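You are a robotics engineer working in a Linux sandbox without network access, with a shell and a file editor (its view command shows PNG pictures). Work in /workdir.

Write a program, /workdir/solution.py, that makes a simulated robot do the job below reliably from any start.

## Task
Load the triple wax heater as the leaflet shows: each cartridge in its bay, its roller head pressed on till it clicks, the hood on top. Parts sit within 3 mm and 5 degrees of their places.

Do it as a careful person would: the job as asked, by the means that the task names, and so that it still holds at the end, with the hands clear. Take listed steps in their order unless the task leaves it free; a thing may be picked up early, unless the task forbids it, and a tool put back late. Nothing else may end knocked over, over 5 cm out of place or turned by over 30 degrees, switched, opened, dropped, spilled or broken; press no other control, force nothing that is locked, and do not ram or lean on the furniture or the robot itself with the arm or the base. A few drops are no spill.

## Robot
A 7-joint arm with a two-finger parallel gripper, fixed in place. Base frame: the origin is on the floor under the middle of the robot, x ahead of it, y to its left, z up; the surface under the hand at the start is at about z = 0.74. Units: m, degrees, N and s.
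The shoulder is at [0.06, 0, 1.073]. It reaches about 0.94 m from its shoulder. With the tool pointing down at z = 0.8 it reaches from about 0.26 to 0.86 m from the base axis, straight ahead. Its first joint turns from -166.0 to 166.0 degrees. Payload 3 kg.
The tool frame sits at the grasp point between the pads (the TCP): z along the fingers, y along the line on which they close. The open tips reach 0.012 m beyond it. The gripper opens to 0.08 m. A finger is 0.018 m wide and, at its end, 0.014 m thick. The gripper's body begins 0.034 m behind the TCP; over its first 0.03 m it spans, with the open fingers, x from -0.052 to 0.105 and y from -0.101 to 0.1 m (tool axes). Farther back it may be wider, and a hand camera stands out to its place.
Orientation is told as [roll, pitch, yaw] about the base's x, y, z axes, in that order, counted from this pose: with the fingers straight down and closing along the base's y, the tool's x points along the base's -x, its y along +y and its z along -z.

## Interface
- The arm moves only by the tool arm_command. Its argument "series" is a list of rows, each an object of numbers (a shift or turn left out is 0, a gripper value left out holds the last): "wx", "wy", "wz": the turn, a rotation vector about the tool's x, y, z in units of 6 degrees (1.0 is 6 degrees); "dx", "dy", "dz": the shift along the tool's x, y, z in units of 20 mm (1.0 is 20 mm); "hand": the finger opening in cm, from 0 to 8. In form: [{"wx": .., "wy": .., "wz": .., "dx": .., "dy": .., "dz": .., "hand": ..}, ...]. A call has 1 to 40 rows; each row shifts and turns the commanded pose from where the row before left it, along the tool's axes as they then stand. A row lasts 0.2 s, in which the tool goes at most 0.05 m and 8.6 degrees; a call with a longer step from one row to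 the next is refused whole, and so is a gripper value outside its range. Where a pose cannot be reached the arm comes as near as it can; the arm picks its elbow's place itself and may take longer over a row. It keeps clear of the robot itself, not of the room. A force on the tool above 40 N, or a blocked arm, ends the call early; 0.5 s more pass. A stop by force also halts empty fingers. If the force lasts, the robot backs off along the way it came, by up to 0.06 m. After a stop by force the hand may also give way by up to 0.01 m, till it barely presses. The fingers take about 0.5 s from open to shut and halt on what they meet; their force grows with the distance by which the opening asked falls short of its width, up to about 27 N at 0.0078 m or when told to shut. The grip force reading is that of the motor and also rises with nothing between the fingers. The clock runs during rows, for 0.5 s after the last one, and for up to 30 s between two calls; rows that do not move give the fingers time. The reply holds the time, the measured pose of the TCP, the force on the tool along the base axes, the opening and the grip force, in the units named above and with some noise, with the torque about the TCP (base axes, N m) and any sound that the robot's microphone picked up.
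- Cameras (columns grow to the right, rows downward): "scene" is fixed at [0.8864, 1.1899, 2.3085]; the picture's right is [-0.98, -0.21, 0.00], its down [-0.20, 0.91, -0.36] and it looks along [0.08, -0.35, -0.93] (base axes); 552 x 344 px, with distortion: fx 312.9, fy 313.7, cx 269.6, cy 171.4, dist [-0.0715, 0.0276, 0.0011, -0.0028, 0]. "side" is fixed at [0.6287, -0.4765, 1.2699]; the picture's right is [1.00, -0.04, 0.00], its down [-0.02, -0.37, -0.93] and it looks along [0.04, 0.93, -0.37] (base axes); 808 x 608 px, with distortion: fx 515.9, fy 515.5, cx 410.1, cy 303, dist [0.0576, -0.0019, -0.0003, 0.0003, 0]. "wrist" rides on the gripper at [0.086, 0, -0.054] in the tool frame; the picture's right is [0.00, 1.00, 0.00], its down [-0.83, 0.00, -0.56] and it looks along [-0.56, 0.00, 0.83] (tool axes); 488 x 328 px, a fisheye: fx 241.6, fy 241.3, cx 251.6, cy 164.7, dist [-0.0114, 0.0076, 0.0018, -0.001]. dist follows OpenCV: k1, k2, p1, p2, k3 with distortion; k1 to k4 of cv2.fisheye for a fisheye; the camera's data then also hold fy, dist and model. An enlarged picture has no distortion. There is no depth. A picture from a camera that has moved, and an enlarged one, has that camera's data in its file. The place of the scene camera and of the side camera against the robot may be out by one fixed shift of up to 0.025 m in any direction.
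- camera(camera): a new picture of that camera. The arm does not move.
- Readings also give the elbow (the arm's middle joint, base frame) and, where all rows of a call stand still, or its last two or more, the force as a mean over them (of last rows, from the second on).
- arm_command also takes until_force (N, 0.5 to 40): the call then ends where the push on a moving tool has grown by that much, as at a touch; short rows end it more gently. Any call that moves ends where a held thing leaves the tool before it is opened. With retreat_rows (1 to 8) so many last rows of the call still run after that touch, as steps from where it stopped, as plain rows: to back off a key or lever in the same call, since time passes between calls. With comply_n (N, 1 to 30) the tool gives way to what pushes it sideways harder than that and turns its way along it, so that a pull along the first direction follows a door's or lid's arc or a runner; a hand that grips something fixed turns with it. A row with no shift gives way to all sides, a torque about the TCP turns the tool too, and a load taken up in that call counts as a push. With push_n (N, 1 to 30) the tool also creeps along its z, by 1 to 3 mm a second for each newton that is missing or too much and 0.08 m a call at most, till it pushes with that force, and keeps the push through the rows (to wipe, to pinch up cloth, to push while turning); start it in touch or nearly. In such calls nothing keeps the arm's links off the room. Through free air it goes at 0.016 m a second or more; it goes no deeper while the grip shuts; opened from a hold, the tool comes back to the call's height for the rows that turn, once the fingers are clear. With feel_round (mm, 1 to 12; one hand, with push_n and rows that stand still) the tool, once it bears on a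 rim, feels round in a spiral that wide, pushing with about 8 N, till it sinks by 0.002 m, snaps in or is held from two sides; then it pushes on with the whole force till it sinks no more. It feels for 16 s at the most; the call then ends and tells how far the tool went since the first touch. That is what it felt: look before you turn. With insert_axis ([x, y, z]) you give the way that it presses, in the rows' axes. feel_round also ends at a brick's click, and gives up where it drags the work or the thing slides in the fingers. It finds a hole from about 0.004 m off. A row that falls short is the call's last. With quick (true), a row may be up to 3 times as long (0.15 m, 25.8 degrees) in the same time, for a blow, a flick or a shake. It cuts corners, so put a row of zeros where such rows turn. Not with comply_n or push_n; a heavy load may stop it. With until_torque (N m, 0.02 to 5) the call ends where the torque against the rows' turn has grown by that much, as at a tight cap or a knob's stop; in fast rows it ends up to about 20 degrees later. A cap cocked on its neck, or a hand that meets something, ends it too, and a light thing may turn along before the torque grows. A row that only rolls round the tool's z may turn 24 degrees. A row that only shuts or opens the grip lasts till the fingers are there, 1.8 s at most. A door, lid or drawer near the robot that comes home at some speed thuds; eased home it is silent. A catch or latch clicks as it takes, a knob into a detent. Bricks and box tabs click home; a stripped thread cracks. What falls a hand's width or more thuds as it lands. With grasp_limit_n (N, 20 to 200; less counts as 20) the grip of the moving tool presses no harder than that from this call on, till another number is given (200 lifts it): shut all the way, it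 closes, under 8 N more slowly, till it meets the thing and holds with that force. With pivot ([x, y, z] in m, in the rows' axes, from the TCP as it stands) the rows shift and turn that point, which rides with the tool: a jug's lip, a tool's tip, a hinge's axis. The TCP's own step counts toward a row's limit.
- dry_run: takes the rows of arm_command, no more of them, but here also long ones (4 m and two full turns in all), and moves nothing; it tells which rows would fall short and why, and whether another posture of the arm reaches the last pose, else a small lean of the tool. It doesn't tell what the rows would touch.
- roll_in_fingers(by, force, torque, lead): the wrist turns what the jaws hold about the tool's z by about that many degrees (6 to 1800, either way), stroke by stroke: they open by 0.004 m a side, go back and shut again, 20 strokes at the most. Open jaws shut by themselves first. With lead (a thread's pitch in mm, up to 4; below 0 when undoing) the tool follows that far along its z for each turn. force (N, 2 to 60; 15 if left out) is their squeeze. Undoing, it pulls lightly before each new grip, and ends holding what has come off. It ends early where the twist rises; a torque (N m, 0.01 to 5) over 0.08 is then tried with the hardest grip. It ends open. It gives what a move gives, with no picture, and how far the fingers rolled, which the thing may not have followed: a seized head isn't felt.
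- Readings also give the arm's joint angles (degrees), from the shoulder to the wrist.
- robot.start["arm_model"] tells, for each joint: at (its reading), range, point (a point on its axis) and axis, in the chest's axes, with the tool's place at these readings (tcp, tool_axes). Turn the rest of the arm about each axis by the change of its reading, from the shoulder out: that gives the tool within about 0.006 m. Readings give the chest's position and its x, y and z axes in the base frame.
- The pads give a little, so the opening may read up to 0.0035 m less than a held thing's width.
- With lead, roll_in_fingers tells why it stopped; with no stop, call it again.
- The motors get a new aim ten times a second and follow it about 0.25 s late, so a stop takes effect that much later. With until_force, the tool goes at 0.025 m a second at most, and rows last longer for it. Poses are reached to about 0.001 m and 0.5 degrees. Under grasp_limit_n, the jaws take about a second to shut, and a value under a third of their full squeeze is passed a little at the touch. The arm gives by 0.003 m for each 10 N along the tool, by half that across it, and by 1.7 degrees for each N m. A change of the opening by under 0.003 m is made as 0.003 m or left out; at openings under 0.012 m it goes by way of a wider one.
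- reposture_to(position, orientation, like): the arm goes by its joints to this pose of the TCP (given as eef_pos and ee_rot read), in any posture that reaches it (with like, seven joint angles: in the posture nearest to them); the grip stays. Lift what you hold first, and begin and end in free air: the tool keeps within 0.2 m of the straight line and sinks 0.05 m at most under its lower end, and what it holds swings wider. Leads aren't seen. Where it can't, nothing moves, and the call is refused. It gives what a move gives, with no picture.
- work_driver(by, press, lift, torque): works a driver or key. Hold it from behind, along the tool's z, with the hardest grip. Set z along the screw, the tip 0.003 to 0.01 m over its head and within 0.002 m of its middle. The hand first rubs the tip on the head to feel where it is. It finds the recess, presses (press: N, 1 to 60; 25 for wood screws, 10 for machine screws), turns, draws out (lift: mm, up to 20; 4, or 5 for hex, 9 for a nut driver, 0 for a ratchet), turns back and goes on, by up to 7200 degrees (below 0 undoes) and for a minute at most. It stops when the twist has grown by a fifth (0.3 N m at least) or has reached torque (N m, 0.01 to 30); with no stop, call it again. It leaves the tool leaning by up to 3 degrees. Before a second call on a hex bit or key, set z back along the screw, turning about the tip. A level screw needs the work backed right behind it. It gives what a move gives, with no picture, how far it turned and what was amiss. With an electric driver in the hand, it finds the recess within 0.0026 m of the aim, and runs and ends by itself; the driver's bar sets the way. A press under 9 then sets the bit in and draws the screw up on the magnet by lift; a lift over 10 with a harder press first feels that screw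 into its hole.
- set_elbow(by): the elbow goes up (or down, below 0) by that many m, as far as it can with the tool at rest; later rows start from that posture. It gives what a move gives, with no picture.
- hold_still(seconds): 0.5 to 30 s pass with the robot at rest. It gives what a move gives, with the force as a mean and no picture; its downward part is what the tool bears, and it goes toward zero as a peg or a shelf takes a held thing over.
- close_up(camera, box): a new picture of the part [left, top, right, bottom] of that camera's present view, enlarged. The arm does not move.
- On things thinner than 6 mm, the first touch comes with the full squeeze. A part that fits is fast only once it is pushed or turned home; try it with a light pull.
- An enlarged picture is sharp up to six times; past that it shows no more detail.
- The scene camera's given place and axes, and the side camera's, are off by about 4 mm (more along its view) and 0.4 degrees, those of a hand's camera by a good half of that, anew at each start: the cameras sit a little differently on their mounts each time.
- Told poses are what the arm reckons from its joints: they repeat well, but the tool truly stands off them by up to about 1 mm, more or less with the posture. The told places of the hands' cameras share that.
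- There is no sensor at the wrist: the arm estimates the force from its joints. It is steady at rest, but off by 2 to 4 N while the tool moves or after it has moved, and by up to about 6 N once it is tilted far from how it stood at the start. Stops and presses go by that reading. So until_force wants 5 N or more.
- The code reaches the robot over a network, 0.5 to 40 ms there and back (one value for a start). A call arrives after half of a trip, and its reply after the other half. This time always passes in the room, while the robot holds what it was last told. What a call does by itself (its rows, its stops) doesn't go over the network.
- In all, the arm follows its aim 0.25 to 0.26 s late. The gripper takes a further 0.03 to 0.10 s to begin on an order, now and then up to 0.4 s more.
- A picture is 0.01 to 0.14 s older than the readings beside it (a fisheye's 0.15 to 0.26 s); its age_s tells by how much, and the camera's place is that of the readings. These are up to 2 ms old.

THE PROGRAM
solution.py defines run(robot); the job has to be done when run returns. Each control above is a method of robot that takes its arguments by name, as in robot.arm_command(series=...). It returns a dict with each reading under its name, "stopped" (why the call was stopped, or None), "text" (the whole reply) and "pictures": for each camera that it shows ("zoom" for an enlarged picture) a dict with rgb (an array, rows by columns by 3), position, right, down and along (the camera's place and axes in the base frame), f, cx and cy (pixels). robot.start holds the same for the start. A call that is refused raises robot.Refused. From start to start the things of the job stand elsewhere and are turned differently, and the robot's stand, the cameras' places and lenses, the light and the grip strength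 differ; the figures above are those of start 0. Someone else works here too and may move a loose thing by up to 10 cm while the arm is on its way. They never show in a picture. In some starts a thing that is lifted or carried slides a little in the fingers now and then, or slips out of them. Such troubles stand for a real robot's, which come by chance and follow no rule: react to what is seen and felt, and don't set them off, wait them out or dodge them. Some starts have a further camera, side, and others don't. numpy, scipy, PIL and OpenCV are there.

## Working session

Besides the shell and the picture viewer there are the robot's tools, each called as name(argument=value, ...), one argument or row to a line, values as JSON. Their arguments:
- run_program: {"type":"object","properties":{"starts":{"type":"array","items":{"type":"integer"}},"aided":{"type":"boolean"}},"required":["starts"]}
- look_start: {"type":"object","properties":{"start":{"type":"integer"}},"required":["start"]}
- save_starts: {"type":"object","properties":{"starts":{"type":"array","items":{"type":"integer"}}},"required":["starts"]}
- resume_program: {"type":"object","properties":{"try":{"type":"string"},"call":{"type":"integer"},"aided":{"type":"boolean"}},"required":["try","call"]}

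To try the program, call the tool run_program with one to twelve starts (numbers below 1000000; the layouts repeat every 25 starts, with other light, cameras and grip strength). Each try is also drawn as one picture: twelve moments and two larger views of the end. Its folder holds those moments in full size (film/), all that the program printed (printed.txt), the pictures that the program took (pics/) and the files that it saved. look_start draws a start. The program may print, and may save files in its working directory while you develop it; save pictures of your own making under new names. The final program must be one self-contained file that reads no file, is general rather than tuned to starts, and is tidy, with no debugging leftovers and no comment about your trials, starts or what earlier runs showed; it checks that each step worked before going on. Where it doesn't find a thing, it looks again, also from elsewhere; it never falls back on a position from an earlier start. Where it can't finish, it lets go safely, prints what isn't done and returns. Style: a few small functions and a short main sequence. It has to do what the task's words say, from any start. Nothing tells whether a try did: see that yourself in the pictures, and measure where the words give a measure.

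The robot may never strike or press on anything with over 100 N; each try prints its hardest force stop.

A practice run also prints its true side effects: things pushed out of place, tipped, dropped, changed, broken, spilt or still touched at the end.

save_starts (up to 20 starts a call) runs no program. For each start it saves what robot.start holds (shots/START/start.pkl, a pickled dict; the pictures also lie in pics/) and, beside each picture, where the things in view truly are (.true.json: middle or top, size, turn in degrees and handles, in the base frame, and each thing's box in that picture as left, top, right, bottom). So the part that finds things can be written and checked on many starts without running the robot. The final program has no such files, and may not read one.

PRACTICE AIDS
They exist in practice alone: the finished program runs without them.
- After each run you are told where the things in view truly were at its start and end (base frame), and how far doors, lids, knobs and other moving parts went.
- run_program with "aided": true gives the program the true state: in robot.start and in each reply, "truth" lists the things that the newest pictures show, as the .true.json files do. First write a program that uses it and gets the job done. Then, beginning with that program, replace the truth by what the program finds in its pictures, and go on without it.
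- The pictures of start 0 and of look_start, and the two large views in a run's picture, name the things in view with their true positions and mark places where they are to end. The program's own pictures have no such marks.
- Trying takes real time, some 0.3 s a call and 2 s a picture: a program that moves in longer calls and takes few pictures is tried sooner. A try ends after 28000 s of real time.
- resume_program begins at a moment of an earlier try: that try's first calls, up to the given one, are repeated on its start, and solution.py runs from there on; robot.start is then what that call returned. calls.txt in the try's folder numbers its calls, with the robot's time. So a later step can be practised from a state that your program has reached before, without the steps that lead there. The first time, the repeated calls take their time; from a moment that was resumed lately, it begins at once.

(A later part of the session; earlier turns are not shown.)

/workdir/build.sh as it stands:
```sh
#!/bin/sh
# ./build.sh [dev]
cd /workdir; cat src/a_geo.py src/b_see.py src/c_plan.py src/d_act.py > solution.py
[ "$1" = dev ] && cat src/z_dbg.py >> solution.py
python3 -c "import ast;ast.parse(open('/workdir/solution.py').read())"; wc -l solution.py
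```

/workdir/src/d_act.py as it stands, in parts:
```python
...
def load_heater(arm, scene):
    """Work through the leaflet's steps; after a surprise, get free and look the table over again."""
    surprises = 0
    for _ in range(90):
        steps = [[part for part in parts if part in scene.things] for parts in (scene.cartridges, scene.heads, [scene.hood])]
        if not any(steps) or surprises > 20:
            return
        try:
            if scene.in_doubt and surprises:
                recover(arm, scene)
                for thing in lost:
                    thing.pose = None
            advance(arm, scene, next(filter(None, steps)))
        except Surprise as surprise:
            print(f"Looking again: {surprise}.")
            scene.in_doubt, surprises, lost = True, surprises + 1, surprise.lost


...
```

```bash
cd /workdir && cat src/b_see.py
```

```text
# ---------------------------------------------------------------- pictures

TABLE_HUE = np.array([0.85, 1.0, 0.87])
SHADES = {
    TABLE: [(99, 121, 103), (122, 148, 130), (133, 160, 140), (160, 192, 170), (169, 196, 175)],
    WOOD: [(75, 54, 23), (129, 116, 78), (162, 154, 113), (195, 187, 141), (255, 254, 206)],
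    WHITE: [(117, 117, 120), (214, 214, 215), (234, 235, 235), (254, 255, 253)],
    HONEY: [(169, 126, 12), (194, 153, 34), (236, 184, 87), (241, 213, 128)],
    ROSE: [(132, 77, 74), (183, 116, 124), (233, 163, 180), (245, 195, 211), (255, 220, 238)],
    ALOE: [(58, 114, 44), (96, 159, 83), (139, 195, 134), (180, 195, 149)],
    BLUE: [(16, 64, 113), (63, 128, 204), (105, 156, 215)],
    PURPLE: [(40, 9, 74), (96, 68, 148), (172, 142, 194)],
    TINT: [(131, 121, 114), (142, 143, 125), (163, 110, 90), (190, 135, 118), (202, 187, 176)],
    DARK: [(20, 20, 20), (40, 38, 36)],
}


def colour_features(rgb):
    red, green, blue = np.moveaxis(np.asarray(rgb, np.float32), -1, 0)
    bright = np.maximum(np.maximum(red, green), blue) + 30
    return np.stack([(red - (green + blue) / 2) / bright, 0.866 * (green - blue) / bright, 0.12 * np.log(bright)], -1)


def classify(rgb):
    """The colour whose shade is nearest, for each pixel."""
    shades = colour_features([shade for group in SHADES.values() for shade in group])
    names = np.array([colour for colour, group in SHADES.items() for _ in group], np.uint8)
    return names[(colour_features(rgb) @ shades.T - (shades ** 2).sum(1) / 2).argmax(-1)]


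def evidence_table():
    """How much seeing one colour (column) speaks for a surface of another (row)."""
    table = np.zeros((UNSEEN + 1, UNSEEN + 1), np.float32)
    table[:UNSEEN, [TABLE, WOOD]] = -1
    table[range(DARK), range(DARK)] = 1
    table[WHITE, TINT] = table[TINT, WHITE] = table[TINT, ROSE] = 0.4
    table[TINT, WOOD], table[HONEY, WOOD] = -0.5, 0.2
    return table


EVIDENCE = evidence_table()


def table_pixels(rgb):
    red, green, blue = np.moveaxis(cv2.GaussianBlur(rgb, (0, 0), 1.5) + 4.0, -1, 0)
    return (green > 1.06 * red) & (green > 1.02 * blue) & (green < 250)


def straightened(picture):
    """A fisheye picture as a pinhole picture: pixels, which of them hold something, and their centre."""
    lens = np.array([[picture["f"], 0, picture["cx"]], [0, picture["fy"], picture["cy"]], [0, 0, 1]])
    pinhole = np.array([[picture["f"], 0, 380], [0, picture["f"], 230], [0, 0, 1]])
    u, v = cv2.fisheye.initUndistortRectifyMap(lens, np.array(picture["dist"]), np.eye(3), pinhole, (760, 460), cv2.CV_32F)
    height, width = picture["rgb"].shape[:2]
    filled = (u > 1) & (v > 1) & (u < width - 2) & (v < height - 2)
    return cv2.remap(picture["rgb"], u, v, cv2.INTER_CUBIC), filled, pinhole[:2, 2]


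def camera_pose(picture):
    axes = np.c_[picture["right"], picture["down"], picture["along"]]
    return frame(Rotation.from_matrix(axes).as_matrix(), picture["position"])


def nearest_edge(image, pixels, along, reach):
    """Whether there is an edge across from each pixel within its reach, and where."""
    across, steps = along[:, ::-1] * [-1, 1], np.linspace(-1, 1, 25)
    line = pixels[:, None] + across[:, None] * (reach[:, None] * steps)[..., None]
    gap = (across * np.maximum(reach / 12, 0.7)[:, None])[:, None]

    def sample(spots):
        return sum(cv2.remap(image, np.float32(spots + side * along[:, None]), None, cv2.INTER_LINEAR,
                             borderMode=cv2.BORDER_REPLICATE) for side in (-1, 1)) / 2

    step = norm(np.atleast_3d(sample(line + gap) - sample(line - gap)))
    peaks = (step[:, 1:-1] >= step[:, 2:]) & (step[:, 1:-1] > step[:, :-2]) & (step[:, 1:-1] > 2)
    merit = peaks * np.minimum(step[:, 1:-1], 14) * np.exp(-steps[1:-1] ** 2)
    rows, best = np.arange(len(step)), merit.argmax(1) + 1
    before, peak, after = step[rows, best - 1], step[rows, best], step[rows, best + 1]
    offset = steps[best] + (before - after) / np.minimum(before - 2 * peak + after, -1e-6) / 24
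    return merit.max(1) > 0, pixels + across * (offset * reach)[:, None]


class View:
    """A picture of the wrist camera, with each pixel's colour named and the hand as it then stood."""

    def __init__(self, picture, hand, scene):
        self.told, self.hand, self.scene, self.f = camera_pose(picture), hand, scene, picture["f"]
        rgb, filled, self.centre = picture["rgb"], True, np.array([picture["cx"], picture["cy"]])
        self.wide = picture.get("model") == "fisheye"
        if self.wide:
            rgb, filled, self.centre = straightened(picture)
        self.size, self.stride = np.array(rgb.shape[1::-1]), 2 if self.wide else 3
        rgb = cv2.GaussianBlur(rgb.astype(np.float32), (0, 0), 0.6 if self.wide else 1.0)
        self.lab = cv2.cvtColor(rgb / 255, cv2.COLOR_RGB2Lab) * np.float32([1, 1.5, 1.5])
        self.colours = np.where(filled, classify((rgb * scene.balance).clip(0, 255)), UNSEEN).astype(np.uint8)
        self.table = cv2.GaussianBlur(cv2.medianBlur(np.uint8(self.colours == TABLE), 3) * np.float32(20), (0, 0), 1)
        v, u = np.mgrid[:self.size[1]:self.stride, :self.size[0]:self.stride]
        self.grid, self.grid_shape = unit(np.dstack([u - self.centre[0], v - self.centre[1], u * 0 + self.f])), u.shape
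        self.seen, self.casts = self.colours[v, u].ravel(), {}

    @property
    def pose(self):
        return self.told @ self.scene.mount

    def project(self, points):
        """Pixels of points, their distances, and whether they fall in the picture."""
        pose = self.pose
        local = (points - pose[:3, 3]) @ pose[:3, :3]
        pixels = local[..., :2] * (self.f / np.maximum(local[..., 2:], 1e-3)) + self.centre
        inside = (pixels > 1) & (pixels < self.size - 4)
        return pixels, norm(local), inside[..., 0] & inside[..., 1]

    def cast(self, thing, pose):
        return thing.shape.cast(pose, self.pose[:3, 3], self.grid.reshape(-1, 3) @ self.pose[:3, :3].T)

    def backdrop(self, without=None):
        """Depth and colour that the hand and the known things, bar one, give to each cell of the grid."""
        depth, colour = np.full(len(self.seen), np.inf), np.full(len(self.seen), TABLE)
        for thing in [self.hand] + self.scene.known(without):
            if thing not in self.casts or self.casts[thing][0] is not thing.pose:
                self.casts[thing] = (thing.pose, *self.cast(thing, thing.pose))
            _, its_depth, its_colour = self.casts[thing]
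            depth, colour = np.minimum(depth, its_depth), np.where(its_depth < depth, its_colour, colour)
        return depth, colour

    def votes(self, thing, colour):
        """For each cell: how much it speaks for (+) or against (-) that colour, and how far the sight is free."""
        depth, expected = self.backdrop(thing)
        opaque = np.isfinite(depth) & (expected != TINT) & (expected != UNSEEN)
        votes = np.where(opaque & (self.seen == expected) & (expected != colour), -0.7, EVIDENCE[colour, self.seen])
        lookalike = np.isfinite(depth) & (EVIDENCE[colour, expected] > 0.3) | (expected == UNSEEN)
        lookalike = ndimage.binary_dilation(lookalike.reshape(self.grid_shape), iterations=1 + self.wide)
        return np.where(lookalike.ravel(), votes.clip(None, 0), votes), depth

    def voter(self, thing, colour):
        """A function that gives this view's votes on points in space."""
        votes, depth = self.votes(thing, colour)

        def at(points):
            pixels, distance, inside = self.project(points)
            cells = (pixels / self.stride + 0.5).astype(int)
            cells = np.where(inside, cells[..., 1] * self.grid_shape[1] + cells[..., 0], 0)
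            return votes[cells] * (inside & (distance < depth[cells] + 0.003))
        return at

    def spill(self, thing, spot):
        """A function that gives the share of the thing's colour round a spot which poses leave uncovered."""
        shape, (centre, distance, _) = thing.shape, self.project(spot)
        own = ndimage.binary_opening((self.votes(thing, shape.colours[-1])[0] > 0.9).reshape(self.grid_shape))
        open_table = ndimage.binary_opening((self.seen == TABLE).reshape(self.grid_shape))
        own &= ndimage.binary_dilation(open_table, iterations=2) if shape.flat else ~ndimage.binary_erosion(own, iterations=2)
        pixels, scale = np.argwhere(own)[:, ::-1] * self.stride, self.f / distance
        pixels = RANDOM.permutation(pixels[norm(pixels - centre) < 1.4 * shape.radius * scale])[:60]
        directions = turn("z", np.arange(0, 360, 22.5))[:, 0, :2].T

        def share(poses):
            corners = self.project(apply(poses, shape.corners))[0].swapaxes(0, 1)
            outline = (corners @ directions).max(0).T + shape.swell.max() * scale
            beyond = (np.float32(pixels @ directions).T[:, None] - np.float32(outline)[..., None]).max(0) / scale
            return (beyond / (0.003 + shape.radius / 20)).clip(0, 1).sum(1) / (len(pixels) + 5)
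        return share

    def edges(self, thing, pose, reach):
        """Visible edge points of a thing, and the planes through the eye in which the picture has edges near them."""
        eye = self.pose[:3, 3]
        local_eye = (eye - pose[:3, 3]) @ pose[:3, :3]
        outlines = [piece.outline(local_eye) for piece in thing.shape.pieces]
        owner = np.repeat(np.arange(len(outlines)), [len(points) for points, _ in outlines])
        local, tangents = (np.vstack(part) for part in zip(*outlines))
        points = apply(pose, local)
        pixels, distance, shown = self.project(points)
        rays = unit(points - eye)
        for other, its_pose in [(thing, pose)] + [(t, t.pose) for t in [self.hand] + self.scene.known(thing)]:
            offset = other.shape.centre(its_pose) - eye
            in_line = (rays @ offset) ** 2 > offset @ offset - other.shape.radius ** 2
            if (in_line & shown & (distance > norm(offset) - other.shape.radius)).any():
                its_eye, its_rays = (eye - its_pose[:3, 3]) @ its_pose[:3, :3], rays @ its_pose[:3, :3]
                for index, piece in enumerate(other.shape.pieces):
                    if piece.solid and piece.colour != TINT:
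                        shown &= (piece.entry(its_eye, its_rays) > distance - 0.001) | ((owner == index) & (other is thing))
        shown[shown] = self.colours[pixels[shown, 1].astype(int), pixels[shown, 0].astype(int)] != UNSEEN
        if not shown.any():
            return np.zeros((0, 3)), np.zeros((0, 3)), np.zeros(0, bool)
        points, pixels, distance = points[shown], pixels[shown], distance[shown]
        along = unit(self.project(points + 1e-4 * tangents[shown] @ pose[:3, :3].T)[0] - pixels)
        image = self.lab if reach < 0.01 else self.table
        found, hits = nearest_edge(image, pixels, along, np.maximum(reach * self.f / distance, 2))
        planes = np.cross(np.c_[hits - self.centre, np.full(len(hits), self.f)], np.c_[along, np.zeros(len(hits))])
        return points, unit(planes) @ self.pose[:3, :3].T, found


# ---------------------------------------------------------------- fitting shapes to pictures

FREE = np.array([0.02, 0.02, 0.02, 0.5, 0.5, 0.5])
ON_TABLE = np.array([0.02, 0.02, 0.0002, 0.001, 0.001, 0.5])
ROUGHLY = np.array([0.005, 0.005, 0.005, 0.03, 0.03, 0.03])
RESTING = np.array([0.02, 0.02, 0.0001, 0.01, 0.01, 0.01])
IN_FINGERS = np.array([0.0002, 0.002, 0.005, 0.003, 0.1, 0.003])
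IN_SEAT = np.array([0.00005, 0.00005, 0.02, 0.0003, 0.0003, 0.0003])
MOUNT_ERROR = np.array([0.0025, 0.0025, 0.004, 0.005, 0.005, 0.005])


def edge_terms(thing, pose, view, reach, seen_at=None):
    """Weighted distances of a thing's edge points from their edges, and their slopes by its pose and the camera's.

    Points are paired with edges at the pose seen_at, if that is given."""
    points, planes, found = view.edges(thing, pose if seen_at is None else seen_at, reach)
    eye, axes = view.pose[:3, 3], view.pose[:3, :3]
    weight = found / np.sqrt(1 + (3 * (planes * (points - eye)).sum(1) / reach) ** 2) / 0.001
    if seen_at is not None:
        points = apply(pose @ inverse(seen_at), points)
    by_pose = np.c_[planes, np.cross(points - pose[:3, 3], planes)]
    by_camera = -np.c_[planes @ axes, np.cross(points - eye, planes) @ axes]
    return (planes * (points - eye)).sum(1) * weight, by_pose * weight[:, None], by_camera * weight[:, None]


def tether(pose, pivot, spread):
    """The stiffness that ties a pose to where it is, by a spread along and round the axes of the pivot's frame."""
    lever = np.cross(np.eye(3), pivot[:3, 3] - pose[:3, 3]).T
    return np.kron(np.eye(2), pivot[:3, :3].T) @ np.block([[np.eye(3), lever], [0 * lever, np.eye(3)]]) / spread[:, None]


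def refine(thing, pose, views, reaches, stiffness=None):
    """The pose whose edges fit the views best, held near the given one by a stiffness. Reaches are in mm."""
    anchor = levelled(pose) if thing.shape.flat and stiffness is None else pose
    if stiffness is None:
        stiffness = np.diag(1 / (ON_TABLE if thing.shape.flat else FREE))
    for reach in reaches:
        terms = [edge_terms(thing, pose, view, reach / 1000) for view in views]
        errors = np.concatenate([term[0] for term in terms] + [stiffness @ difference(pose, anchor)])
        slopes = np.vstack([term[1] for term in terms] + [stiffness])
        pose = nudged(pose, -np.linalg.lstsq(slopes, errors, rcond=None)[0])
    return pose


def levelled(pose):
    """The pose stood flat on the table."""
    return shift(*pose[:2, 3], TABLE_Z) @ turn("z", np.degrees(np.arctan2(pose[1, 0], pose[0, 0])))


def match(thing, pose, views):
    """How well a pose explains the views, by colour and by edges (1 is perfect)."""
    agreed = counted = 0
    fits = [np.zeros(0)]
    for view in views:
        depth, expected = view.backdrop(thing)
        its_depth, its_colour = view.cast(thing, pose)
        hit = (its_depth < depth) & (its_colour != UNSEEN) & (view.seen != UNSEEN)
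        around = ndimage.binary_dilation(hit.reshape(view.grid_shape), iterations=4).ravel() & ~np.isfinite(its_depth)
        spilt = around & (view.seen == thing.shape.colours[-1]) & (expected != view.seen) & (expected != UNSEEN)
        area = (view.stride * norm(thing.shape.centre(pose) - view.pose[:3, 3]) / view.f) ** 2
        votes = np.where(view.seen == thing.shape.colours[-1], 1, EVIDENCE[its_colour, view.seen])
        agreed, counted = agreed + votes[hit].sum() * area, counted + (hit.sum() + spilt.sum()) * area
        points, planes, found = view.edges(thing, pose, 0.002)
        error = (planes * (points - view.pose[:3, 3])).sum(1)
        fits.append(found * np.exp(-(error / (0.002 if view.wide else 0.001)) ** 2))
    fits = np.concatenate(fits)
    return agreed / (counted + 0.3 * thing.shape.radius ** 2), fits.sum() / (len(fits) + 5)


def calibrate(scene, things, rough=False):
    """Fit the wrist camera's place on its mount together with the poses of things seen from several sides."""
    for reach in (0.003, 0.003, 0.002, 0.0015):
        spreads = np.concatenate([MOUNT_ERROR] + [ON_TABLE if thing.shape.flat else FREE for thing in things])
        errors = [difference(scene.mount, np.eye(4))]
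        errors += [difference(thing.pose, levelled(thing.pose)) * thing.shape.flat for thing in things]
        errors, slopes = [np.concatenate(errors) / spreads], [np.diag(1 / spreads)]
        for index, thing in enumerate(things, 1):
            for view in thing.views:
                seen_at = best_in_view(thing, view) if rough and reach > 0.002 else None
                error, by_pose, by_camera = edge_terms(thing, thing.pose, view, reach, seen_at)
                slope = np.zeros((len(error), len(spreads)))
                slope[:, :6], slope[:, 6 * index:6 * index + 6] = by_camera, by_pose
                errors.append(error)
                slopes.append(slope)
        steps = -np.linalg.lstsq(np.vstack(slopes), np.concatenate(errors), rcond=None)[0].reshape(-1, 6)
        scene.mount = nudged(scene.mount, steps[0])
        for thing, step in zip(things, steps[1:]):
            thing.pose = nudged(thing.pose, step)


def best_in_view(thing, view, scatter=0.006):
    """The best fit to one view alone, sought from several sides of the known pose."""
    poses = [refine(thing, shift(*step * scatter) @ thing.pose, [view], (6, 4, 3, 2, 1.5), np.diag(1 / ROUGHLY))
             for step in np.array([[0, 0, 0], [1, 0, 0], [-1, 0, 0], [0, 1, 0], [0, -1, 0]])]
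    return max(poses, key=lambda pose: sum(match(thing, pose, [view])))


@lru_cache(None)
def probes(shape, colour):
    """Points just inside the pieces of one colour, and points just outside the shape's pieces of that colour."""
    pieces = [piece for piece in shape.pieces if piece.solid and piece.colour == colour]
    corners = np.vstack([piece.corners for piece in pieces])
    margin = np.clip(0.1 * np.ptp(corners, axis=0).max(), 0.006, 0.015)
    points = RANDOM.uniform(corners.min(0) - 2 * margin, corners.max(0) + 2 * margin, (30000, 3))
    outside = np.min([(points @ piece.normals.T - piece.offsets).max(1) for piece in pieces], 0)
    return points[(outside < 0) & (outside > -margin / 2)][:150], points[(outside > margin / 4) & (outside < margin)][:150]


def hull(thing, colour, views):
    """A function that is positive at points where all views allow that colour."""
    voters = [view.voter(thing, colour) for view in views]

    def at(points):
        votes = np.array([voter(points) for voter in voters])
        return (votes.mean(0) + votes.min(0).clip(None, 0)).clip(-1, 1) * (points[..., 2] > TABLE_Z - 0.002)
    return at


def likely_spots(thing, views, count=3):
    """The middles of the largest patches of a thing's first colour above the table."""
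    shape, cell = thing.shape, 0.008
    inside = probes(shape, shape.colours[0])[0]
    heights = np.percentile(inside[:, 2], [20, 50, 80]) if shape.flat else np.arange(0.008, 0.14, 0.012)
    axes = [np.arange(-0.3, 1.1, cell), np.arange(-0.8, 1.1, cell), TABLE_Z + heights]
    points = np.stack(np.meshgrid(*axes, indexing="ij"), -1)
    over_table = views[0].scene.on_table(points[:, :, 0], 0)
    filled = np.zeros(points.shape[:3])
    filled[over_table] = hull(thing, shape.colours[0], views)(points[over_table]).clip(0) ** 2
    size = inside.std(0).mean() / cell
    filled, spots = ndimage.gaussian_filter(filled, [size, size, 1], mode="constant"), []
    while len(spots) < count and filled.max() > 0:
        spots.append(points[np.unravel_index(filled.argmax(), filled.shape)])
        filled[norm(points - spots[-1]) < 3 * size * cell + 0.02] = 0
    return spots


def distinct(shape, poses, count):
    """The first few of the poses that are not alike."""
    kept, left = [], np.ones(len(poses), bool)
    while left.any() and len(kept) < count:
        pose = poses[left.argmax()]
        kept.append(pose)
        left &= ((norm(shape.centre(poses) - shape.centre(pose)) > shape.radius / 4)
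                 | (poses[:, :3, 2] @ pose[:3, 2] < 0.94) | (abs(poses[:, :3, 0] @ pose[:3, 0]) < 0.96)
                 | (shape.flat & (poses[:, :3, 0] @ pose[:3, 0] < 0)))
    return np.array(kept)


def propose(thing, views, spot, count):
    """Distinct poses near a spot that fit the thing's colours best: a random search, narrowed by steps."""
    shape = thing.shape
    hulls = [(hull(thing, colour, views), *probes(shape, colour)) for colour in shape.colours]
    spills = [view.spill(thing, spot) for view in views if thing is not view.scene.heater]

    def best(poses, number, skip):
        poses = shift(z=TABLE_Z - (poses[:, 2, 3] if shape.flat else shape.lowest(poses).clip(None, TABLE_Z))) @ poses
        merit = sum(at(apply(poses, inner[::skip])).mean(1) - 0.5 * at(apply(poses, outer[::skip])).clip(0).mean(1)
                    for at, inner, outer in hulls) - 4 * sum(spill(poses) for spill in spills) / len(views)
        return distinct(shape, poses[np.argsort(-merit)], number)

    poses = turn("z", azimuth(spot) - 90 + RANDOM.uniform(-shape.swing, shape.swing, 2500))
    if not shape.flat:
        poses = poses @ RANDOM.choice(shape.rests, len(poses))
    inside = hulls[0][1]
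    scatter = RANDOM.normal(0, inside.std(0).mean() / (2 if shape.flat else 3), (len(poses), 3))
    poses[:, :3, 3] = spot + scatter - poses[:, :3, :3] @ inside.mean(0)
    poses = best(poses, 3 * count + 10, 4)
    mobility = np.array([1, 1, 0, 0, 0, 1] if shape.flat else [1] * 6) * np.repeat([min(shape.radius / 10, 0.012), 0.1], 3)
    for scale, number in zip((1, 0.8, 0.6, 0.45, 0.3, 0.2), np.geomspace(2 * count + 6, count, 6)):
        steps = RANDOM.normal(0, scale, (len(poses), 24, 6)) * mobility
        steps[:, 0] = 0
        poses = nudged((poses @ shift(*inside.mean(0)))[:, None], steps) @ shift(*-inside.mean(0))
        poses = best(poses.reshape(-1, 4, 4), round(number), 2)
    return poses


def fitted(thing, pose, views, stiffness=None):
    """The refined pose and its match."""
    reaches = (40, 30, 20, 12, 5, 3) if thing in views[0].scene.fixtures else (8, 5, 4, 3, 2, 1.5)
    pose = refine(thing, pose, views, reaches, stiffness)
    return pose, match(thing, pose, views)


def improved(thing, fit, views, jolts, stiffness=None, margin=0.0):
    """A fit, or one from a jolted pose that beats it by the margin; jolts are tried as long as the edges match poorly."""
    size = thing.shape.radius
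    loose = tether(fit[0], frame(position=thing.shape.centre(fit[0])), (0.003 + size / 25) / np.repeat([1, 0.7 * size], 3))
    both = loose if stiffness is None else np.vstack([loose, stiffness])
    for _ in range(jolts):
        if fit[1][1] < 0.8:
            jolt = np.linalg.lstsq(both, RANDOM.normal(size=len(both)), rcond=None)[0]
            other = fitted(thing, nudged(fit[0], jolt), views, stiffness)
            fit = other if sum(other[1]) > sum(fit[1]) + margin else fit
    return fit


def find(thing, views, spots, effort, jolts=0):
    """The pose near the spots that matches the views best, and its match. Stops early at a fine match."""
    best = None, (-1, 0)
    for pose in (pose for spot in spots for pose in propose(thing, views, spot, effort)):
        best = max(best, fitted(thing, pose, views), key=lambda result: sum(result[1]))
        if sum(best[1]) > (1.35 if views[0].wide else 1.6):
            break
    return best if best[0] is None else improved(thing, best, views, jolts)


def label_side(heater):
    """From -1 to 1: how clearly the views show the heater's label where its pose has it, not on the other side."""
    votes = []
    for view in heater.views:
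        (depth, colour), (_, turned) = (view.cast(heater, heater.pose @ turn("z", angle)) for angle in (0, 180))
        telling = ((colour == WHITE) != (turned == WHITE)) & (depth < view.backdrop(heater)[0])
        votes.append(np.where((view.seen == WHITE) == (colour == WHITE), 1, -1)[telling])
    votes = np.concatenate(votes)
    return votes.sum() / (len(votes) + 50)


class Scene:
    """What is known of the table and the things on it."""

    def __init__(self):
        self.heater, self.hood = Thing("heater", heater_shape()), hood_part()
        self.cartridges = list(map(cartridge_part, ("honey", "rose", "aloe"), (HONEY, ROSE, ALOE), BAY_X))
        self.heads = list(map(head_part, ("wide", "narrow", "medium"), (WHITE, PURPLE, BLUE), (46, 14, 28), BAY_X))
        self.fixtures = [Thing("leaflet", leaflet_shape()), Thing("roller board", board_shape(160)),
                         Thing("cartridge board", board_shape(80, (-86, 0, 86)))]
        self.things = [self.heater, *self.fixtures, *self.cartridges, self.hood, *self.heads[::-1]]
        self.mount, self.balance, self.outline, self.calibrated, self.in_doubt = np.eye(4), None, None, False, True

    def known(self, without=None):
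        return [thing for thing in self.things if thing.pose is not None and thing is not without]

    def mount_on_heater(self, part):
        """From now on the part counts as a piece of the heater."""
        pieces = self.heater.shape.pieces + [piece.moved(part.seat) for piece in part.shape.pieces]
        self.heater.shape = Shape(pieces, self.heater.shape.colours)
        self.things.remove(part)

    def set_balance(self, rgb):
        shade = np.median(rgb[table_pixels(rgb)], 0)
        self.balance = TABLE_HUE / shade / (TABLE_HUE / shade).min()

    def map_table(self, views):
        """The table's outline: the convex hull of the largest patch that all views show in its colour."""
        points = np.stack(np.meshgrid(np.arange(-0.4, 1.2, 0.01), np.arange(-0.9, 1.2, 0.01), [TABLE_Z]), -1)[:, :, 0]
        votes = np.array([view.voter(None, TABLE)(points) for view in views])
        patches, _ = ndimage.label(ndimage.binary_opening((votes.max(0) > 0) & (votes.min(0) >= 0), iterations=2))
        largest = points[patches == np.bincount(patches.ravel())[1:].argmax() + 1]
        self.outline = cv2.convexHull(largest[:, :2].astype(np.float32))[:, 0]

    def on_table(self, points, margin):
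        sides = unit(np.roll(self.outline, -1, 0) - self.outline)
        inward = sides[:, ::-1] * [-1, 1]
        return (points[..., :2] @ inward.T - (self.outline * inward).sum(1)).min(-1) > margin
```

```bash
cd /workdir && cat src/c_plan.py; cat lg.py
```

```text
# ---------------------------------------------------------------- planning

HOVER = 0.075
POINT = Shape([block(2, 2, -1, 1, UNSEEN)])


class Kinematics:
    """The arm's model. Joint angles are in degrees, one posture to a row."""

    def __init__(self, start):
        model, chest = start["arm_model"], np.array(start["chest position"])
        self.zero, (self.low, self.high) = np.array(model["at"]), np.array(model["range"]).T
        self.axes, self.points = unit(np.array(model["axis"])), model["point"] + chest
        self.tool = frame(Rotation.from_matrix(np.transpose(model["tool_axes"])).as_matrix(), model["tcp"] + chest)

    def chain(self, joints):
        """The tool's pose, and a point on each joint's axis, and these axes."""
        link, points, axes = np.eye(4), [], []
        for axis, point, angle in zip(self.axes, self.points, np.radians(joints - self.zero).T):
            turned = rotation(angle[:, None] * axis)
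            link = link @ frame(turned, point - turned @ point)
            points.append(link[:, :3, :3] @ point + link[:, :3, 3])
            axes.append(link[:, :3, :3] @ axis)
        return link @ self.tool, np.stack(points, 1), np.stack(axes, 1)

    def solve(self, hands, seed=None):
        """Postures for hand poses, with the elbow on top or as in the seed, and the degrees they keep from any limit."""
        heading, yaw = azimuth(hands[:, :3, 3]), hands @ HAND_DOWN
        yaw = np.degrees(np.arctan2(yaw[:, 1, 0] - yaw[:, 0, 1], yaw[:, 0, 0] + yaw[:, 1, 1]))
        joints = np.outer(heading, [1, 0, 0, 0, 0, 0, 1]) - np.outer(yaw, [0, 0, 0, 0, 0, 0, 1]) + [0, 20, 0, 105, 0, 55, 0]
        joints = joints if seed is None else joints * 0 + seed
        for _ in range(14):
            tool, points, axes = self.chain(joints)
            miss, axes[:, 2] = difference(hands, tool), 0
            slopes = np.concatenate([np.cross(axes, tool[:, None, :3, 3] - points), axes], 2)
            step = np.linalg.solve(slopes @ slopes.swapaxes(1, 2) + 3e-4 * np.eye(7), slopes @ miss[..., None])[..., 0]
            joints = joints + np.degrees(step / np.maximum(abs(step).max(1, keepdims=True) / 0.5, 1))
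        if seed is None:
            joints[:, 6] = (joints[:, 6] - self.low[6] + 16) % 360 + self.low[6] - 16
        room = np.minimum(joints - self.low, self.high - joints).min(1)
        return joints, np.min([room, joints[:, 3] - 30, joints[:, 5]], 0) * (norm(miss) < 5e-4)


def gaps(poses, shape, things, far=0.05):
    """How far a shape stays from the things at each of its poses, up to far; by separating axes between their boxes."""
    result = np.full(len(poses), far)
    own, own_halves = poses[:, None] @ shape.boxes[0], shape.boxes[1]
    for thing in things:
        for box, halves in zip(inverse(thing.pose @ thing.shape.boxes[0]), thing.shape.boxes[1]):
            centres = own[..., :3, 3] @ box[:3, :3].T + box[:3, 3]
            pose, piece = np.nonzero(norm((abs(centres) - halves).clip(0)) - norm(own_halves) < result[:, None])
            sides = (box[:3, :3] @ own[pose, piece, :3, :3]).swapaxes(1, 2)
            crossed = np.cross(sides[:, :, None], np.eye(3)).reshape(-1, 9, 3)
            axes = np.concatenate([sides, sides * 0 + np.eye(3), unit(crossed)], 1)
            apart = (abs(axes @ centres[pose, piece, :, None])[..., 0] - abs(axes) @ halves
                     - (abs(axes @ sides.swapaxes(1, 2)) * own_halves[piece, None]).sum(2))
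            np.minimum.at(result, pose, apart.max(1))
    return result


def arm_gaps(kinematics, joints, things):
    """How far the wrist and the forearm stay from the things and the table, up to 5 cm."""
    points = kinematics.chain(joints)[1]
    balls = (points[:, 6], 0.06), (points[:, 5], 0.075), (0.65 * points[:, 5] + 0.35 * points[:, 3], 0.09)
    return np.min([np.minimum(gaps(frame(position=centre), POINT, things, radius + 0.05), centre[:, 2] - TABLE_Z) - radius
                   for centre, radius in balls], 0)


def crowding(gap, least, tight):
    """A cost that is 1 at a tight gap and endless below the least one."""
    return np.where(gap < least, np.inf, (tight / np.maximum(gap, 1e-4)) ** 2)


def lean_costs(hands, limit=72):
    lean = tilt(hands @ HAND_DOWN)
    return np.where(lean < limit, (lean / 60) ** 2, np.inf)


def stance_costs(kinematics, hands, opening, things, costs, strictness=1.0):
    """The costs, plus what speaks against bringing the hand straight down to each pose."""
    shape = hand_shape(opening)
    costs = costs + crowding(shape.lowest(hands) - TABLE_Z, 0.002 * (4 * strictness - 3), 0.002) + lean_costs(hands, 80 - 8 * strictness)
    for height, least in ((0, 0.0015), (0.02, 0.0015), (0.045, 0.0015), (HOVER, 0.004)):
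        live = np.flatnonzero(np.isfinite(costs))
        costs[live] += crowding(gaps(shift(z=height) @ hands[live], shape, things), least * strictness, 0.003)
    for height in (0, HOVER):
        live = np.flatnonzero(np.isfinite(costs))
        if len(live):
            joints, room = kinematics.solve(shift(z=height) @ hands[live])
            costs[live] += crowding(room, 10 * strictness, 12) + crowding(arm_gaps(kinematics, joints, things), 0.005 * strictness, 0.01)
    return costs


def free_spots(scene, part, count=6):
    """Roomy places near a part, well inside the table and within easy reach, each with its cost."""
    points = np.stack(np.meshgrid(np.arange(-0.6, 0.8, 0.04), np.arange(-0.7, 0.7, 0.04), [TABLE_Z]), -1).reshape(-1, 3)
    reach = norm((points - SHOULDER)[:, :2])
    points = points[scene.on_table(points, 0.1) & (reach > 0.38) & (reach < 0.68)]
    room = gaps(frame(position=points), POINT, scene.known(part), 0.2)
    costs = crowding(room, 0.04, 0.09) + 2 * norm(points - part.centre) + 0.5 * ~scene.on_table(points, 0.15)
    best = np.argsort(costs)[:count]
    return points[best], costs[best]


@dataclass(eq=False)
class Move:
    """How a part is to be held (the hand's pose in its frame, width and opening in mm), and where it is to go."""
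    part: Part
    grasp: np.ndarray = None
    width: float = 0.0
    opening: int = 0
    goal: np.ndarray = None
    seats: bool = False
    cost: float = np.inf


def cheapest(moves):
    return min(moves, key=lambda move: move.cost)


def best_goal(kinematics, scene, part, held, opening, goals, seats=False):
    """The cheapest move that brings a part, held by one of the grasps, to the goal that goes with that grasp."""
    costs = stance_costs(kinematics, goals @ held.grasps, opening, scene.known(part), held.costs)
    if not np.isfinite(costs).any():
        return Move(part)
    best = costs.argmin()
    return Move(part, held.grasps[best], held.width, opening, goals[best], seats, costs[best])


def seating(kinematics, scene, part, held, opening):
    """The best move into a part's seat; a hard push wants a nearly upright hand."""
    lean = tilt(held.grasps @ HAND_DOWN)
    chosen = np.flatnonzero(lean < (19 if part.force > 10 else 40)).repeat(2)
    goals, grasps = scene.heater.pose @ part.seat @ ACROSS[np.arange(len(chosen)) % 2], held.grasps[chosen]
    costs = (held.costs + (lean / 20) ** 2)[chosen]
    costs += crowding(gaps(goals @ grasps, hand_shape(held.width), scene.known(part)), 0.0003, 0.0003)
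    return best_goal(kinematics, scene, part, Grip(held.width, grasps, costs), opening, goals, True)


def setting_down(kinematics, scene, part, held, opening):
    """The best move onto a free spot of the table. A part that is left lying must be easy to stand up from there."""
    stands, costs = (np.array(column) for column in zip(*part.stands))
    stands = shift(z=-part.shape.lowest(stands)) @ stands
    hands = stands[:, None] @ held.grasps
    costs = costs[:, None] + held.costs + 9 * abs(hands[..., 2, 1]) + crowding(hand_shape(opening).lowest(hands), 0.0022, 0.002)
    spots, spot_costs = free_spots(scene, part)
    best = np.argsort((costs + lean_costs(hands)).ravel())[:5]
    best, spot, yaw = (index.ravel() for index in np.meshgrid(best, range(len(spots)), np.arange(0, 360, 20)))
    stand, grasp = np.unravel_index(best, costs.shape)
    goals, things = frame(position=spots[spot]) @ turn("z", yaw) @ stands[stand], scene.known(part)
    costs = costs[stand, grasp] + spot_costs[spot] + 0.1 * norm(difference(goals, part.pose)[:, 3:])
    costs += crowding(gaps(goals, part.shape, things), 0.015, 0.02)
    lying = tilt(goals) > 45
    toward_top = turn("z", np.degrees(np.arctan2(goals[lying, 1, 2], goals[lying, 0, 2])) + 180) @ turn("y", -33)
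    raising = frame(position=part.shape.centre(goals[lying]) + 0.02 * UP) @ toward_top @ HAND_DOWN
    costs[lying] = stance_costs(kinematics, raising, 80, things, costs[lying])
    return best_goal(kinematics, scene, part, Grip(held.width, held.grasps[grasp], costs), opening, goals)


def placing(kinematics, scene, part, held, opening, due):
    """The best move for a part that is held by one of the grasps: into its seat if it is due, or else onto the table."""
    move = seating(kinematics, scene, part, held, opening) if due and held.width == part.grips[0].width else Move(part)
    if move.cost > held.costs.min() + UPRIGHT:
        move = cheapest([move, setting_down(kinematics, scene, part, held, opening)])
    return move


def reach_costs(kinematics, scene, part, hands, opening, costs, hand):
    """The costs, plus what speaks against reaching for a part in these ways: travel, crowding and earlier mishaps."""
    away = difference(shift(z=HOVER) @ hands, hand)
    costs = costs + 0.1 * norm(away[:, 3:]) + 0.7 * ~is_near(away)
    costs += sum(5 * is_near(difference(hands, mishap) / 2) for mishap in part.mishaps)
    return stance_costs(kinematics, hands, opening, scene.known(part), costs)


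def best_pick(kinematics, scene, part, hand, due):
    """The best way to pick a part up and to bring it nearer to its seat."""
    moves = [Move(part)]
    for option, slack in ((option, slack) for option in part.grips for slack in (20, 9)):
        hands, opening = part.pose @ option.grasps, round(option.width + slack)
        live = np.flatnonzero(np.isfinite(lean_costs(hands)) & (abs(hands[:, 2, 1]) < 0.6))
        costs = option.costs[live] + crowding(gaps(hands[live], hand_shape(opening), [part]), 0.002, 0.003)
        costs = reach_costs(kinematics, scene, part, hands[live], opening, costs, hand)
        if costs.min(initial=np.inf) < cheapest(moves).cost:
            held = Grip(option.width, option.grasps[live[np.isfinite(costs)]], costs[np.isfinite(costs)])
            moves.append(placing(kinematics, scene, part, held, opening, due))
    return cheapest(moves)


def free_share(part, poses, things):
    """For each of its poses, the share of a part's upright grasps that are clear of the things."""
    clear = []
    for option in part.grips[:2]:
        shape, hands = hand_shape(option.width + 14), part.pose @ option.grasps
        for grasp in option.grasps[(tilt(hands @ HAND_DOWN) < 25) & (shape.lowest(hands) > TABLE_Z + 0.002)][::13]:
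            clear.append(gaps(poses @ grasp, shape, things, 0.005) > 0.004)
    return np.sum(clear, 0) / max(len(clear), 1)


def best_nudge(kinematics, scene, part, hand):
    """The best way to slide a part into the open with shut fingers."""
    pushes = np.vstack([turn("z", np.arange(0, 360, 15))[:, :3, 0] * length for length in (0.04, 0.07, 0.1)])
    goals, things = frame(position=pushes) @ part.pose, scene.known(part)
    askew = 1 - abs(unit(pushes) @ part.pose[:3, :3]).max(1)
    costs = 10 * askew + 20 * norm(pushes) - 8 * np.sqrt(free_share(part, goals, things))
    costs[~scene.on_table(part.shape.centre(goals), 0.07)] = np.inf
    for share in (0.25, 0.5, 0.75, 1):
        raised = frame(position=share * pushes + 0.003 * UP) @ part.pose
        costs += 3 * (gaps(raised, part.shape, things) <= 0)
    push, yaw, behind, height = (index.ravel() for index in np.meshgrid(
        np.argsort(costs)[:20], np.arange(0, 360, 20), np.arange(0.022, 0.085, 0.004), (0.004, 0.013)))
    spots = part.centre * [1, 1, 0] - behind[:, None] * unit(pushes[push]) + np.outer(TABLE_Z + 0.0122 + height, UP)
    hands = frame(position=spots) @ turn("z", yaw) @ HAND_DOWN
    live = abs(gaps(hands, hand_shape(0), [part]) - 0.005) < 0.002
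    hands, push, costs = hands[live], push[live], (costs[push] + 50 * height)[live]
    for share in (0.25, 0.5, 0.75):
        costs += crowding(gaps(frame(position=share * pushes[push]) @ hands, hand_shape(0), things), 0.0015, 0.002)
    costs = reach_costs(kinematics, scene, part, hands, 0, costs, hand)
    return best_goal(kinematics, scene, part, Grip(0, inverse(part.pose) @ hands, costs), 0, goals[push])


def next_move(kinematics, scene, due, hand):
    """A move for the first due part that can be taken; else one that makes room, by moving a neighbour or by a nudge."""
    near = [other for other in scene.known() if isinstance(other, Part) and other not in due and not other.moved
            and gaps(other.pose[None], other.shape, due, 0.1)[0] < 0.08]
    for part in due + sorted(near, key=lambda other: other is not scene.hood):
        move = best_pick(kinematics, scene, part, hand, part in due)
        if np.isfinite(move.cost):
            return move
    return cheapest(best_nudge(kinematics, scene, part, hand) for part in due)


def is_near(steps):
    return (norm(steps[..., :3]) < 0.02) & (norm(steps[..., 3:]) < 0.2)


def path_through(kinematics, postures):
    """Postures along straight lines in joint space that ease out and in, spaced so that each step fits in a row."""
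    path = [postures[:1]]
    for start, end in zip(postures, postures[1:]):
        hands = kinematics.chain(np.linspace(start, end, 9))[0]
        steps = difference(hands[1:], hands[:-1])
        count = int(8 * max(norm(steps[:, :3]).max() / 0.028, norm(steps[:, 3:]).max() / 0.09)) + 1
        path.append(start + np.outer((1 - np.cos(np.arange(1, count + 1) * np.pi / count)) / 2, end - start))
    return np.vstack(path)


def routes(kinematics, joints, ends, loads, things):
    """Hand paths between two poses that are clear of the things, best first. Loads are shapes with their place in the hand."""
    start, goal = kinematics.solve(ends[:1], joints)[0][0], kinematics.solve(ends[1:])[0][0]
    outward = (ends[:, :3, 3] - SHOULDER) * [1, 1, 0]
    found = []
    for rise, reach in [(None, None)] + [(rise, reach) for rise in (0, 0.04, 0.09, 0.15, 0.24) for reach in (1, 0.55)]:
        postures = [start, goal]
        if rise is not None:
            vias = ends.copy()
            vias[:, :3, 3] -= unit(outward) * (norm(outward) - reach).clip(0)[:, None]
            vias[:, 2, 3] = ends[:, 2, 3].max() + rise
            vias, room = kinematics.solve(vias, np.array(postures))
            if room.min() <= 0:
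                continue
            postures[1:1] = vias
        path = path_through(kinematics, np.array(postures))
        hands = kinematics.chain(path)[0]
        gap = arm_gaps(kinematics, path, things)
        for shape, place in loads:
            gap = np.min([gap, gaps(hands @ place, shape, things), shape.lowest(hands @ place) - TABLE_Z], 0)
        if gap.min() > min(0.012, 0.7 * gap[0], 0.7 * gap[-1]) or gap.min() == gap[0]:
            found.append((len(path) / 30 + 3 * (rise or 0) + crowding(gap.clip(0.003), 0, 0.012).sum() / 3, hands))
    return [hands for _, hands in sorted(found, key=lambda route: route[0])]
import os; os.environ['OMP_NUM_THREADS']=os.environ['OPENBLAS_NUM_THREADS']='1'
from dev import *
_C={}
def log(run):
    if run not in _C: _C[run]=pickle.load(open(glob.glob('/workdir/runs/%s*/log.pkl'%run)[0],'rb'))
    return _C[run]
def pic(l): return dict(l['pic'],rgb=cv2.imdecode(l['pic']['rgb'],1))
def scene_at(l):
    sc=Scene(); sc.mount=l['mount']; sc.balance=l['balance']
    for t in list(sc.things):
        if t.name in l['poses']: t.pose=l['poses'][t.name]
        else: sc.mount_on_heater(t)
    return sc
def thing(sc,k): return next(t for t in sc.things if k in t.name)
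def views(run,idx,sc=None):
    L=log(run); sc=sc or scene_at(L[idx[-1]]); return sc,[mkview(dict(L[i],pic=pic(L[i])),sc) for i in idx]
def true_of(run,i,name):
    for l in log(run)[i::-1]:
        g=truth_of({t['name']:t for t in l['truth'] or []},name)
        if g: return g
def err(t,pose,g):
    c=pose@np.r_[0,0,g['size'][2]/2,1]; yaw=np.degrees(np.arctan2(pose[1,0],pose[0,0]))
    return np.round(np.r_[(c[:3]-g['centre'])*1e3,(yaw-g['yaw']+90)%180-90,tilt(pose)-g['tilt']],1)
def crop(im,v,t,pose,pad=1.25,size=400):
    P=v.project(apply(pose,t.shape.corners))[0]; c=(P.max(0)+P.min(0))/2; h=np.ptp(P,axis=0).max()/2*pad
    M=np.array([[size/2/h,0,size/2-c[0]*size/2/h],[0,size/2/h,size/2-c[1]*size/2/h]]); out=cv2.warpAffine(im,M,(size,size),flags=cv2.INTER_CUBIC); raw=out.copy()
    Q,N,ok=v.edges(t,pose,0.002)
    for u,o in zip(v.project(Q)[0]@M[:,:2].T+M[:,2],ok): cv2.circle(out,tuple(int(round(a*16)) for a in u),24,(0,200,255) if o else (0,0,255),-1,cv2.LINE_AA,4)
    return out
```

```bash
cd /workdir && python3 - <<'E'
import re
p='src/d_act.py'; s=open(p).read()
s=s.replace('''    surprises = 0
    for _ in range(90):''','''    surprises, lost = 0, ()
    for _ in range(90):''')
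open(p,'w').write(s)
E
./build.sh dev
```

```text
1535 solution.py
```

run_program(
  starts=[3,1,2,4],
  aided=true,
)

```text
start 3: the program ran to its end; ended at 525 s after 334 calls; force stops 0; side effects: none; picture: runs/015_start3/film.png
truly, at the start (base frame, m): triple wax heater middle [0.335, 0.556, 0.782], turned -32.0 degrees; honey wax cartridge middle [0.201, 0.803, 0.803], turned -45.0 degrees; rose wax cartridge middle [0.161, 0.67, 0.768], turned 50.0 degrees; aloe wax cartridge middle [0.123, 0.78, 0.794], turned 124.0 degrees; clear hood middle [0.715, 0.427, 0.797], turned -103.0 degrees; wide roller head middle [0.626, 0.294, 0.76], turned -91.0 degrees; narrow roller head middle [0.487, 0.385, 0.755], turned 39.0 degrees; medium roller head middle [0.551, 0.364, 0.76], turned 52.0 degrees
truly, at the end (base frame, m): triple wax heater middle [0.335, 0.555, 0.782], turned -32.0 degrees; honey wax cartridge middle [0.279, 0.59, 0.809], turned -32.0 degrees; rose wax cartridge middle [0.335, 0.555, 0.809], turned 148.0 degrees; aloe wax cartridge middle [0.391, 0.521, 0.809], turned 148.0 degrees; clear hood middle [0.335, 0.555, 0.866], turned 148.0 degrees; wide roller head middle [0.279, 0.59, 0.87], turned -32.0 degrees; narrow roller head middle [0.336, 0.555, 0.87], turned -31.0 degrees; medium roller head middle [0.391, 0.521, 0.87], turned -31.0 degrees; wax heater leaflet middle [0.561, 0.798, 0.873], turned -47.0 degrees; cartridge board middle [0.202, 0.803, 0.752], turned -45.0 degrees; roller head board middle [0.598, 0.421, 0.744], turned -45.0 degrees
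Looking again: the arm has no clear way.
Looking again: the medium head is not as expected.
The heater is loaded. real 1150 cpu 120

start 1: the program ran to its end; ended at 727 s after 452 calls; force stops 0; side effects: roll hood is still touched; picture: runs/015_start1/film.png
truly, at the start (base frame, m): triple wax heater middle [0.417, 0.488, 0.782], turned -45.0 degrees; honey wax cartridge middle [0.245, 0.655, 0.794], turned -168.0 degrees; rose wax cartridge middle [0.402, 0.755, 0.752], turned 123.0 degrees; aloe wax cartridge middle [0.128, 0.716, 0.752], turned 134.0 degrees; clear hood middle [0.697, 0.378, 0.797], turned -45.0 degrees; wide roller head middle [0.671, 0.219, 0.757], turned -167.0 degrees; narrow roller head middle [0.522, 0.355, 0.755], turned 30.0 degrees; medium roller head middle [0.559, 0.317, 0.755], turned -81.0 degrees; cartridge board middle [0.272, 0.732, 0.752], turned -45.0 degrees
truly, at the end (base frame, m): triple wax heater middle [0.417, 0.488, 0.782], turned -45.0 degrees; honey wax cartridge middle [0.37, 0.535, 0.809], turned -45.0 degrees; rose wax cartridge middle [0.416, 0.488, 0.809], turned 135.0 degrees; aloe wax cartridge middle [0.463, 0.442, 0.809], turned 135.0 degrees; clear hood middle [0.415, 0.486, 0.946], turned -45.0 degrees; wide roller head middle [0.37, 0.535, 0.87], turned 135.0 degrees; narrow roller head middle [0.416, 0.488, 0.871], turned 135.0 degrees; medium roller head middle [0.463, 0.442, 0.87], turned 135.0 degrees; wax heater leaflet middle [0.665, 0.719, 0.873], turned -45.0 degrees; cartridge board middle [0.272, 0.732, 0.752], turned -45.0 degrees; roller head board middle [0.668, 0.35, 0.744], turned -45.0 degrees
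Looking again: the aloe cartridge slipped out of the fingers.
Looking again: the wide head has moved.
Looking again: the wide head slipped out of the fingers.
Looking again: the medium head slipped out of the fingers.
Looking again: the cartridge board has moved.
DEV CAP; left: ['hood'] real 1477 cpu 146

start 2: the program ran to its end; ended at 669 s after 423 calls; force stops 1, the hardest at 43 N; side effects: none; picture: runs/015_start2/film.png
truly, at the start (base frame, m): triple wax heater middle [0.575, 0.111, 0.782], turned -117.0 degrees; honey wax cartridge middle [0.61, 0.375, 0.803], turned -90.0 degrees; rose wax cartridge middle [0.538, 0.346, 0.794], turned -63.0 degrees; aloe wax cartridge middle [0.502, 0.45, 0.752], turned 110.0 degrees; clear hood middle [0.659, -0.277, 0.797], turned -88.0 degrees; wide roller head middle [0.544, -0.287, 0.76], turned -80.0 degrees; narrow roller head middle [0.592, -0.057, 0.761], turned -100.0 degrees; medium roller head middle [0.544, -0.162, 0.76], turned -166.0 degrees; roller head board middle [0.62, -0.175, 0.744], turned -90.0 degrees
truly, at the end (base frame, m): triple wax heater middle [0.575, 0.111, 0.782], turned -117.0 degrees; honey wax cartridge middle [0.606, 0.17, 0.809], turned -117.0 degrees; rose wax cartridge middle [0.575, 0.112, 0.809], turned -117.0 degrees; aloe wax cartridge middle [0.544, 0.053, 0.809], turned 62.0 degrees; clear hood middle [0.575, 0.112, 0.866], turned -117.0 degrees; wide roller head middle [0.606, 0.17, 0.87], turned -118.0 degrees; narrow roller head middle [0.575, 0.112, 0.87], turned -117.0 degrees; medium roller head middle [0.544, 0.053, 0.87], turned -118.0 degrees; wax heater leaflet middle [0.873, 0.095, 0.873], turned -88.0 degrees; cartridge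 board middle [0.61, 0.375, 0.752], turned -90.0 degrees; roller head board middle [0.62, -0.175, 0.744], turned -90.0 degrees
Looking again: the wide head slipped out of the fingers.
Looking again: the narrow head is not as expected.
Looking again: the hood slipped out of the fingers.
The heater is loaded. real 1418 cpu 155

start 4: the program ran to its end; ended at 560 s after 351 calls; force stops 0; side effects: none; picture: runs/015_start4/film.png
truly, at the start (base frame, m): triple wax heater middle [0.309, 0.517, 0.782], turned -41.0 degrees; honey wax cartridge middle [0.133, 0.632, 0.752], turned -15.0 degrees; rose wax cartridge middle [0.227, 0.706, 0.803], turned -45.0 degrees; aloe wax cartridge middle [0.035, 0.781, 0.794], turned 96.0 degrees; clear hood middle [0.688, 0.387, 0.792], turned -58.0 degrees; wide roller head middle [0.564, 0.278, 0.76], turned -132.0 degrees; narrow roller head middle [0.44, 0.379, 0.757], turned -149.0 degrees; medium roller head middle [0.492, 0.316, 0.754], turned 105.0 degrees; roller head board middle [0.562, 0.385, 0.744], turned -45.0 degrees
truly, at the end (base frame, m): triple wax heater middle [0.309, 0.517, 0.782], turned -41.0 degrees; honey wax cartridge middle [0.259, 0.56, 0.809], turned 139.0 degrees; rose wax cartridge middle [0.309, 0.518, 0.809], turned -41.0 degrees; aloe wax cartridge middle [0.359, 0.474, 0.809], turned 139.0 degrees; clear hood middle [0.31, 0.518, 0.866], turned 139.0 degrees; wide roller head middle [0.259, 0.56, 0.87], turned -40.0 degrees; narrow roller head middle [0.309, 0.518, 0.871], turned -41.0 degrees; medium roller head middle [0.359, 0.474, 0.87], turned -41.0 degrees; wax heater leaflet middle [0.582, 0.722, 0.873], turned -44.0 degrees; roller head board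 middle [0.562, 0.385, 0.744], turned -45.0 degrees; cartridge board middle [0.166, 0.767, 0.752], turned -45.0 degrees
The heater is loaded. real 1221 cpu 113
```

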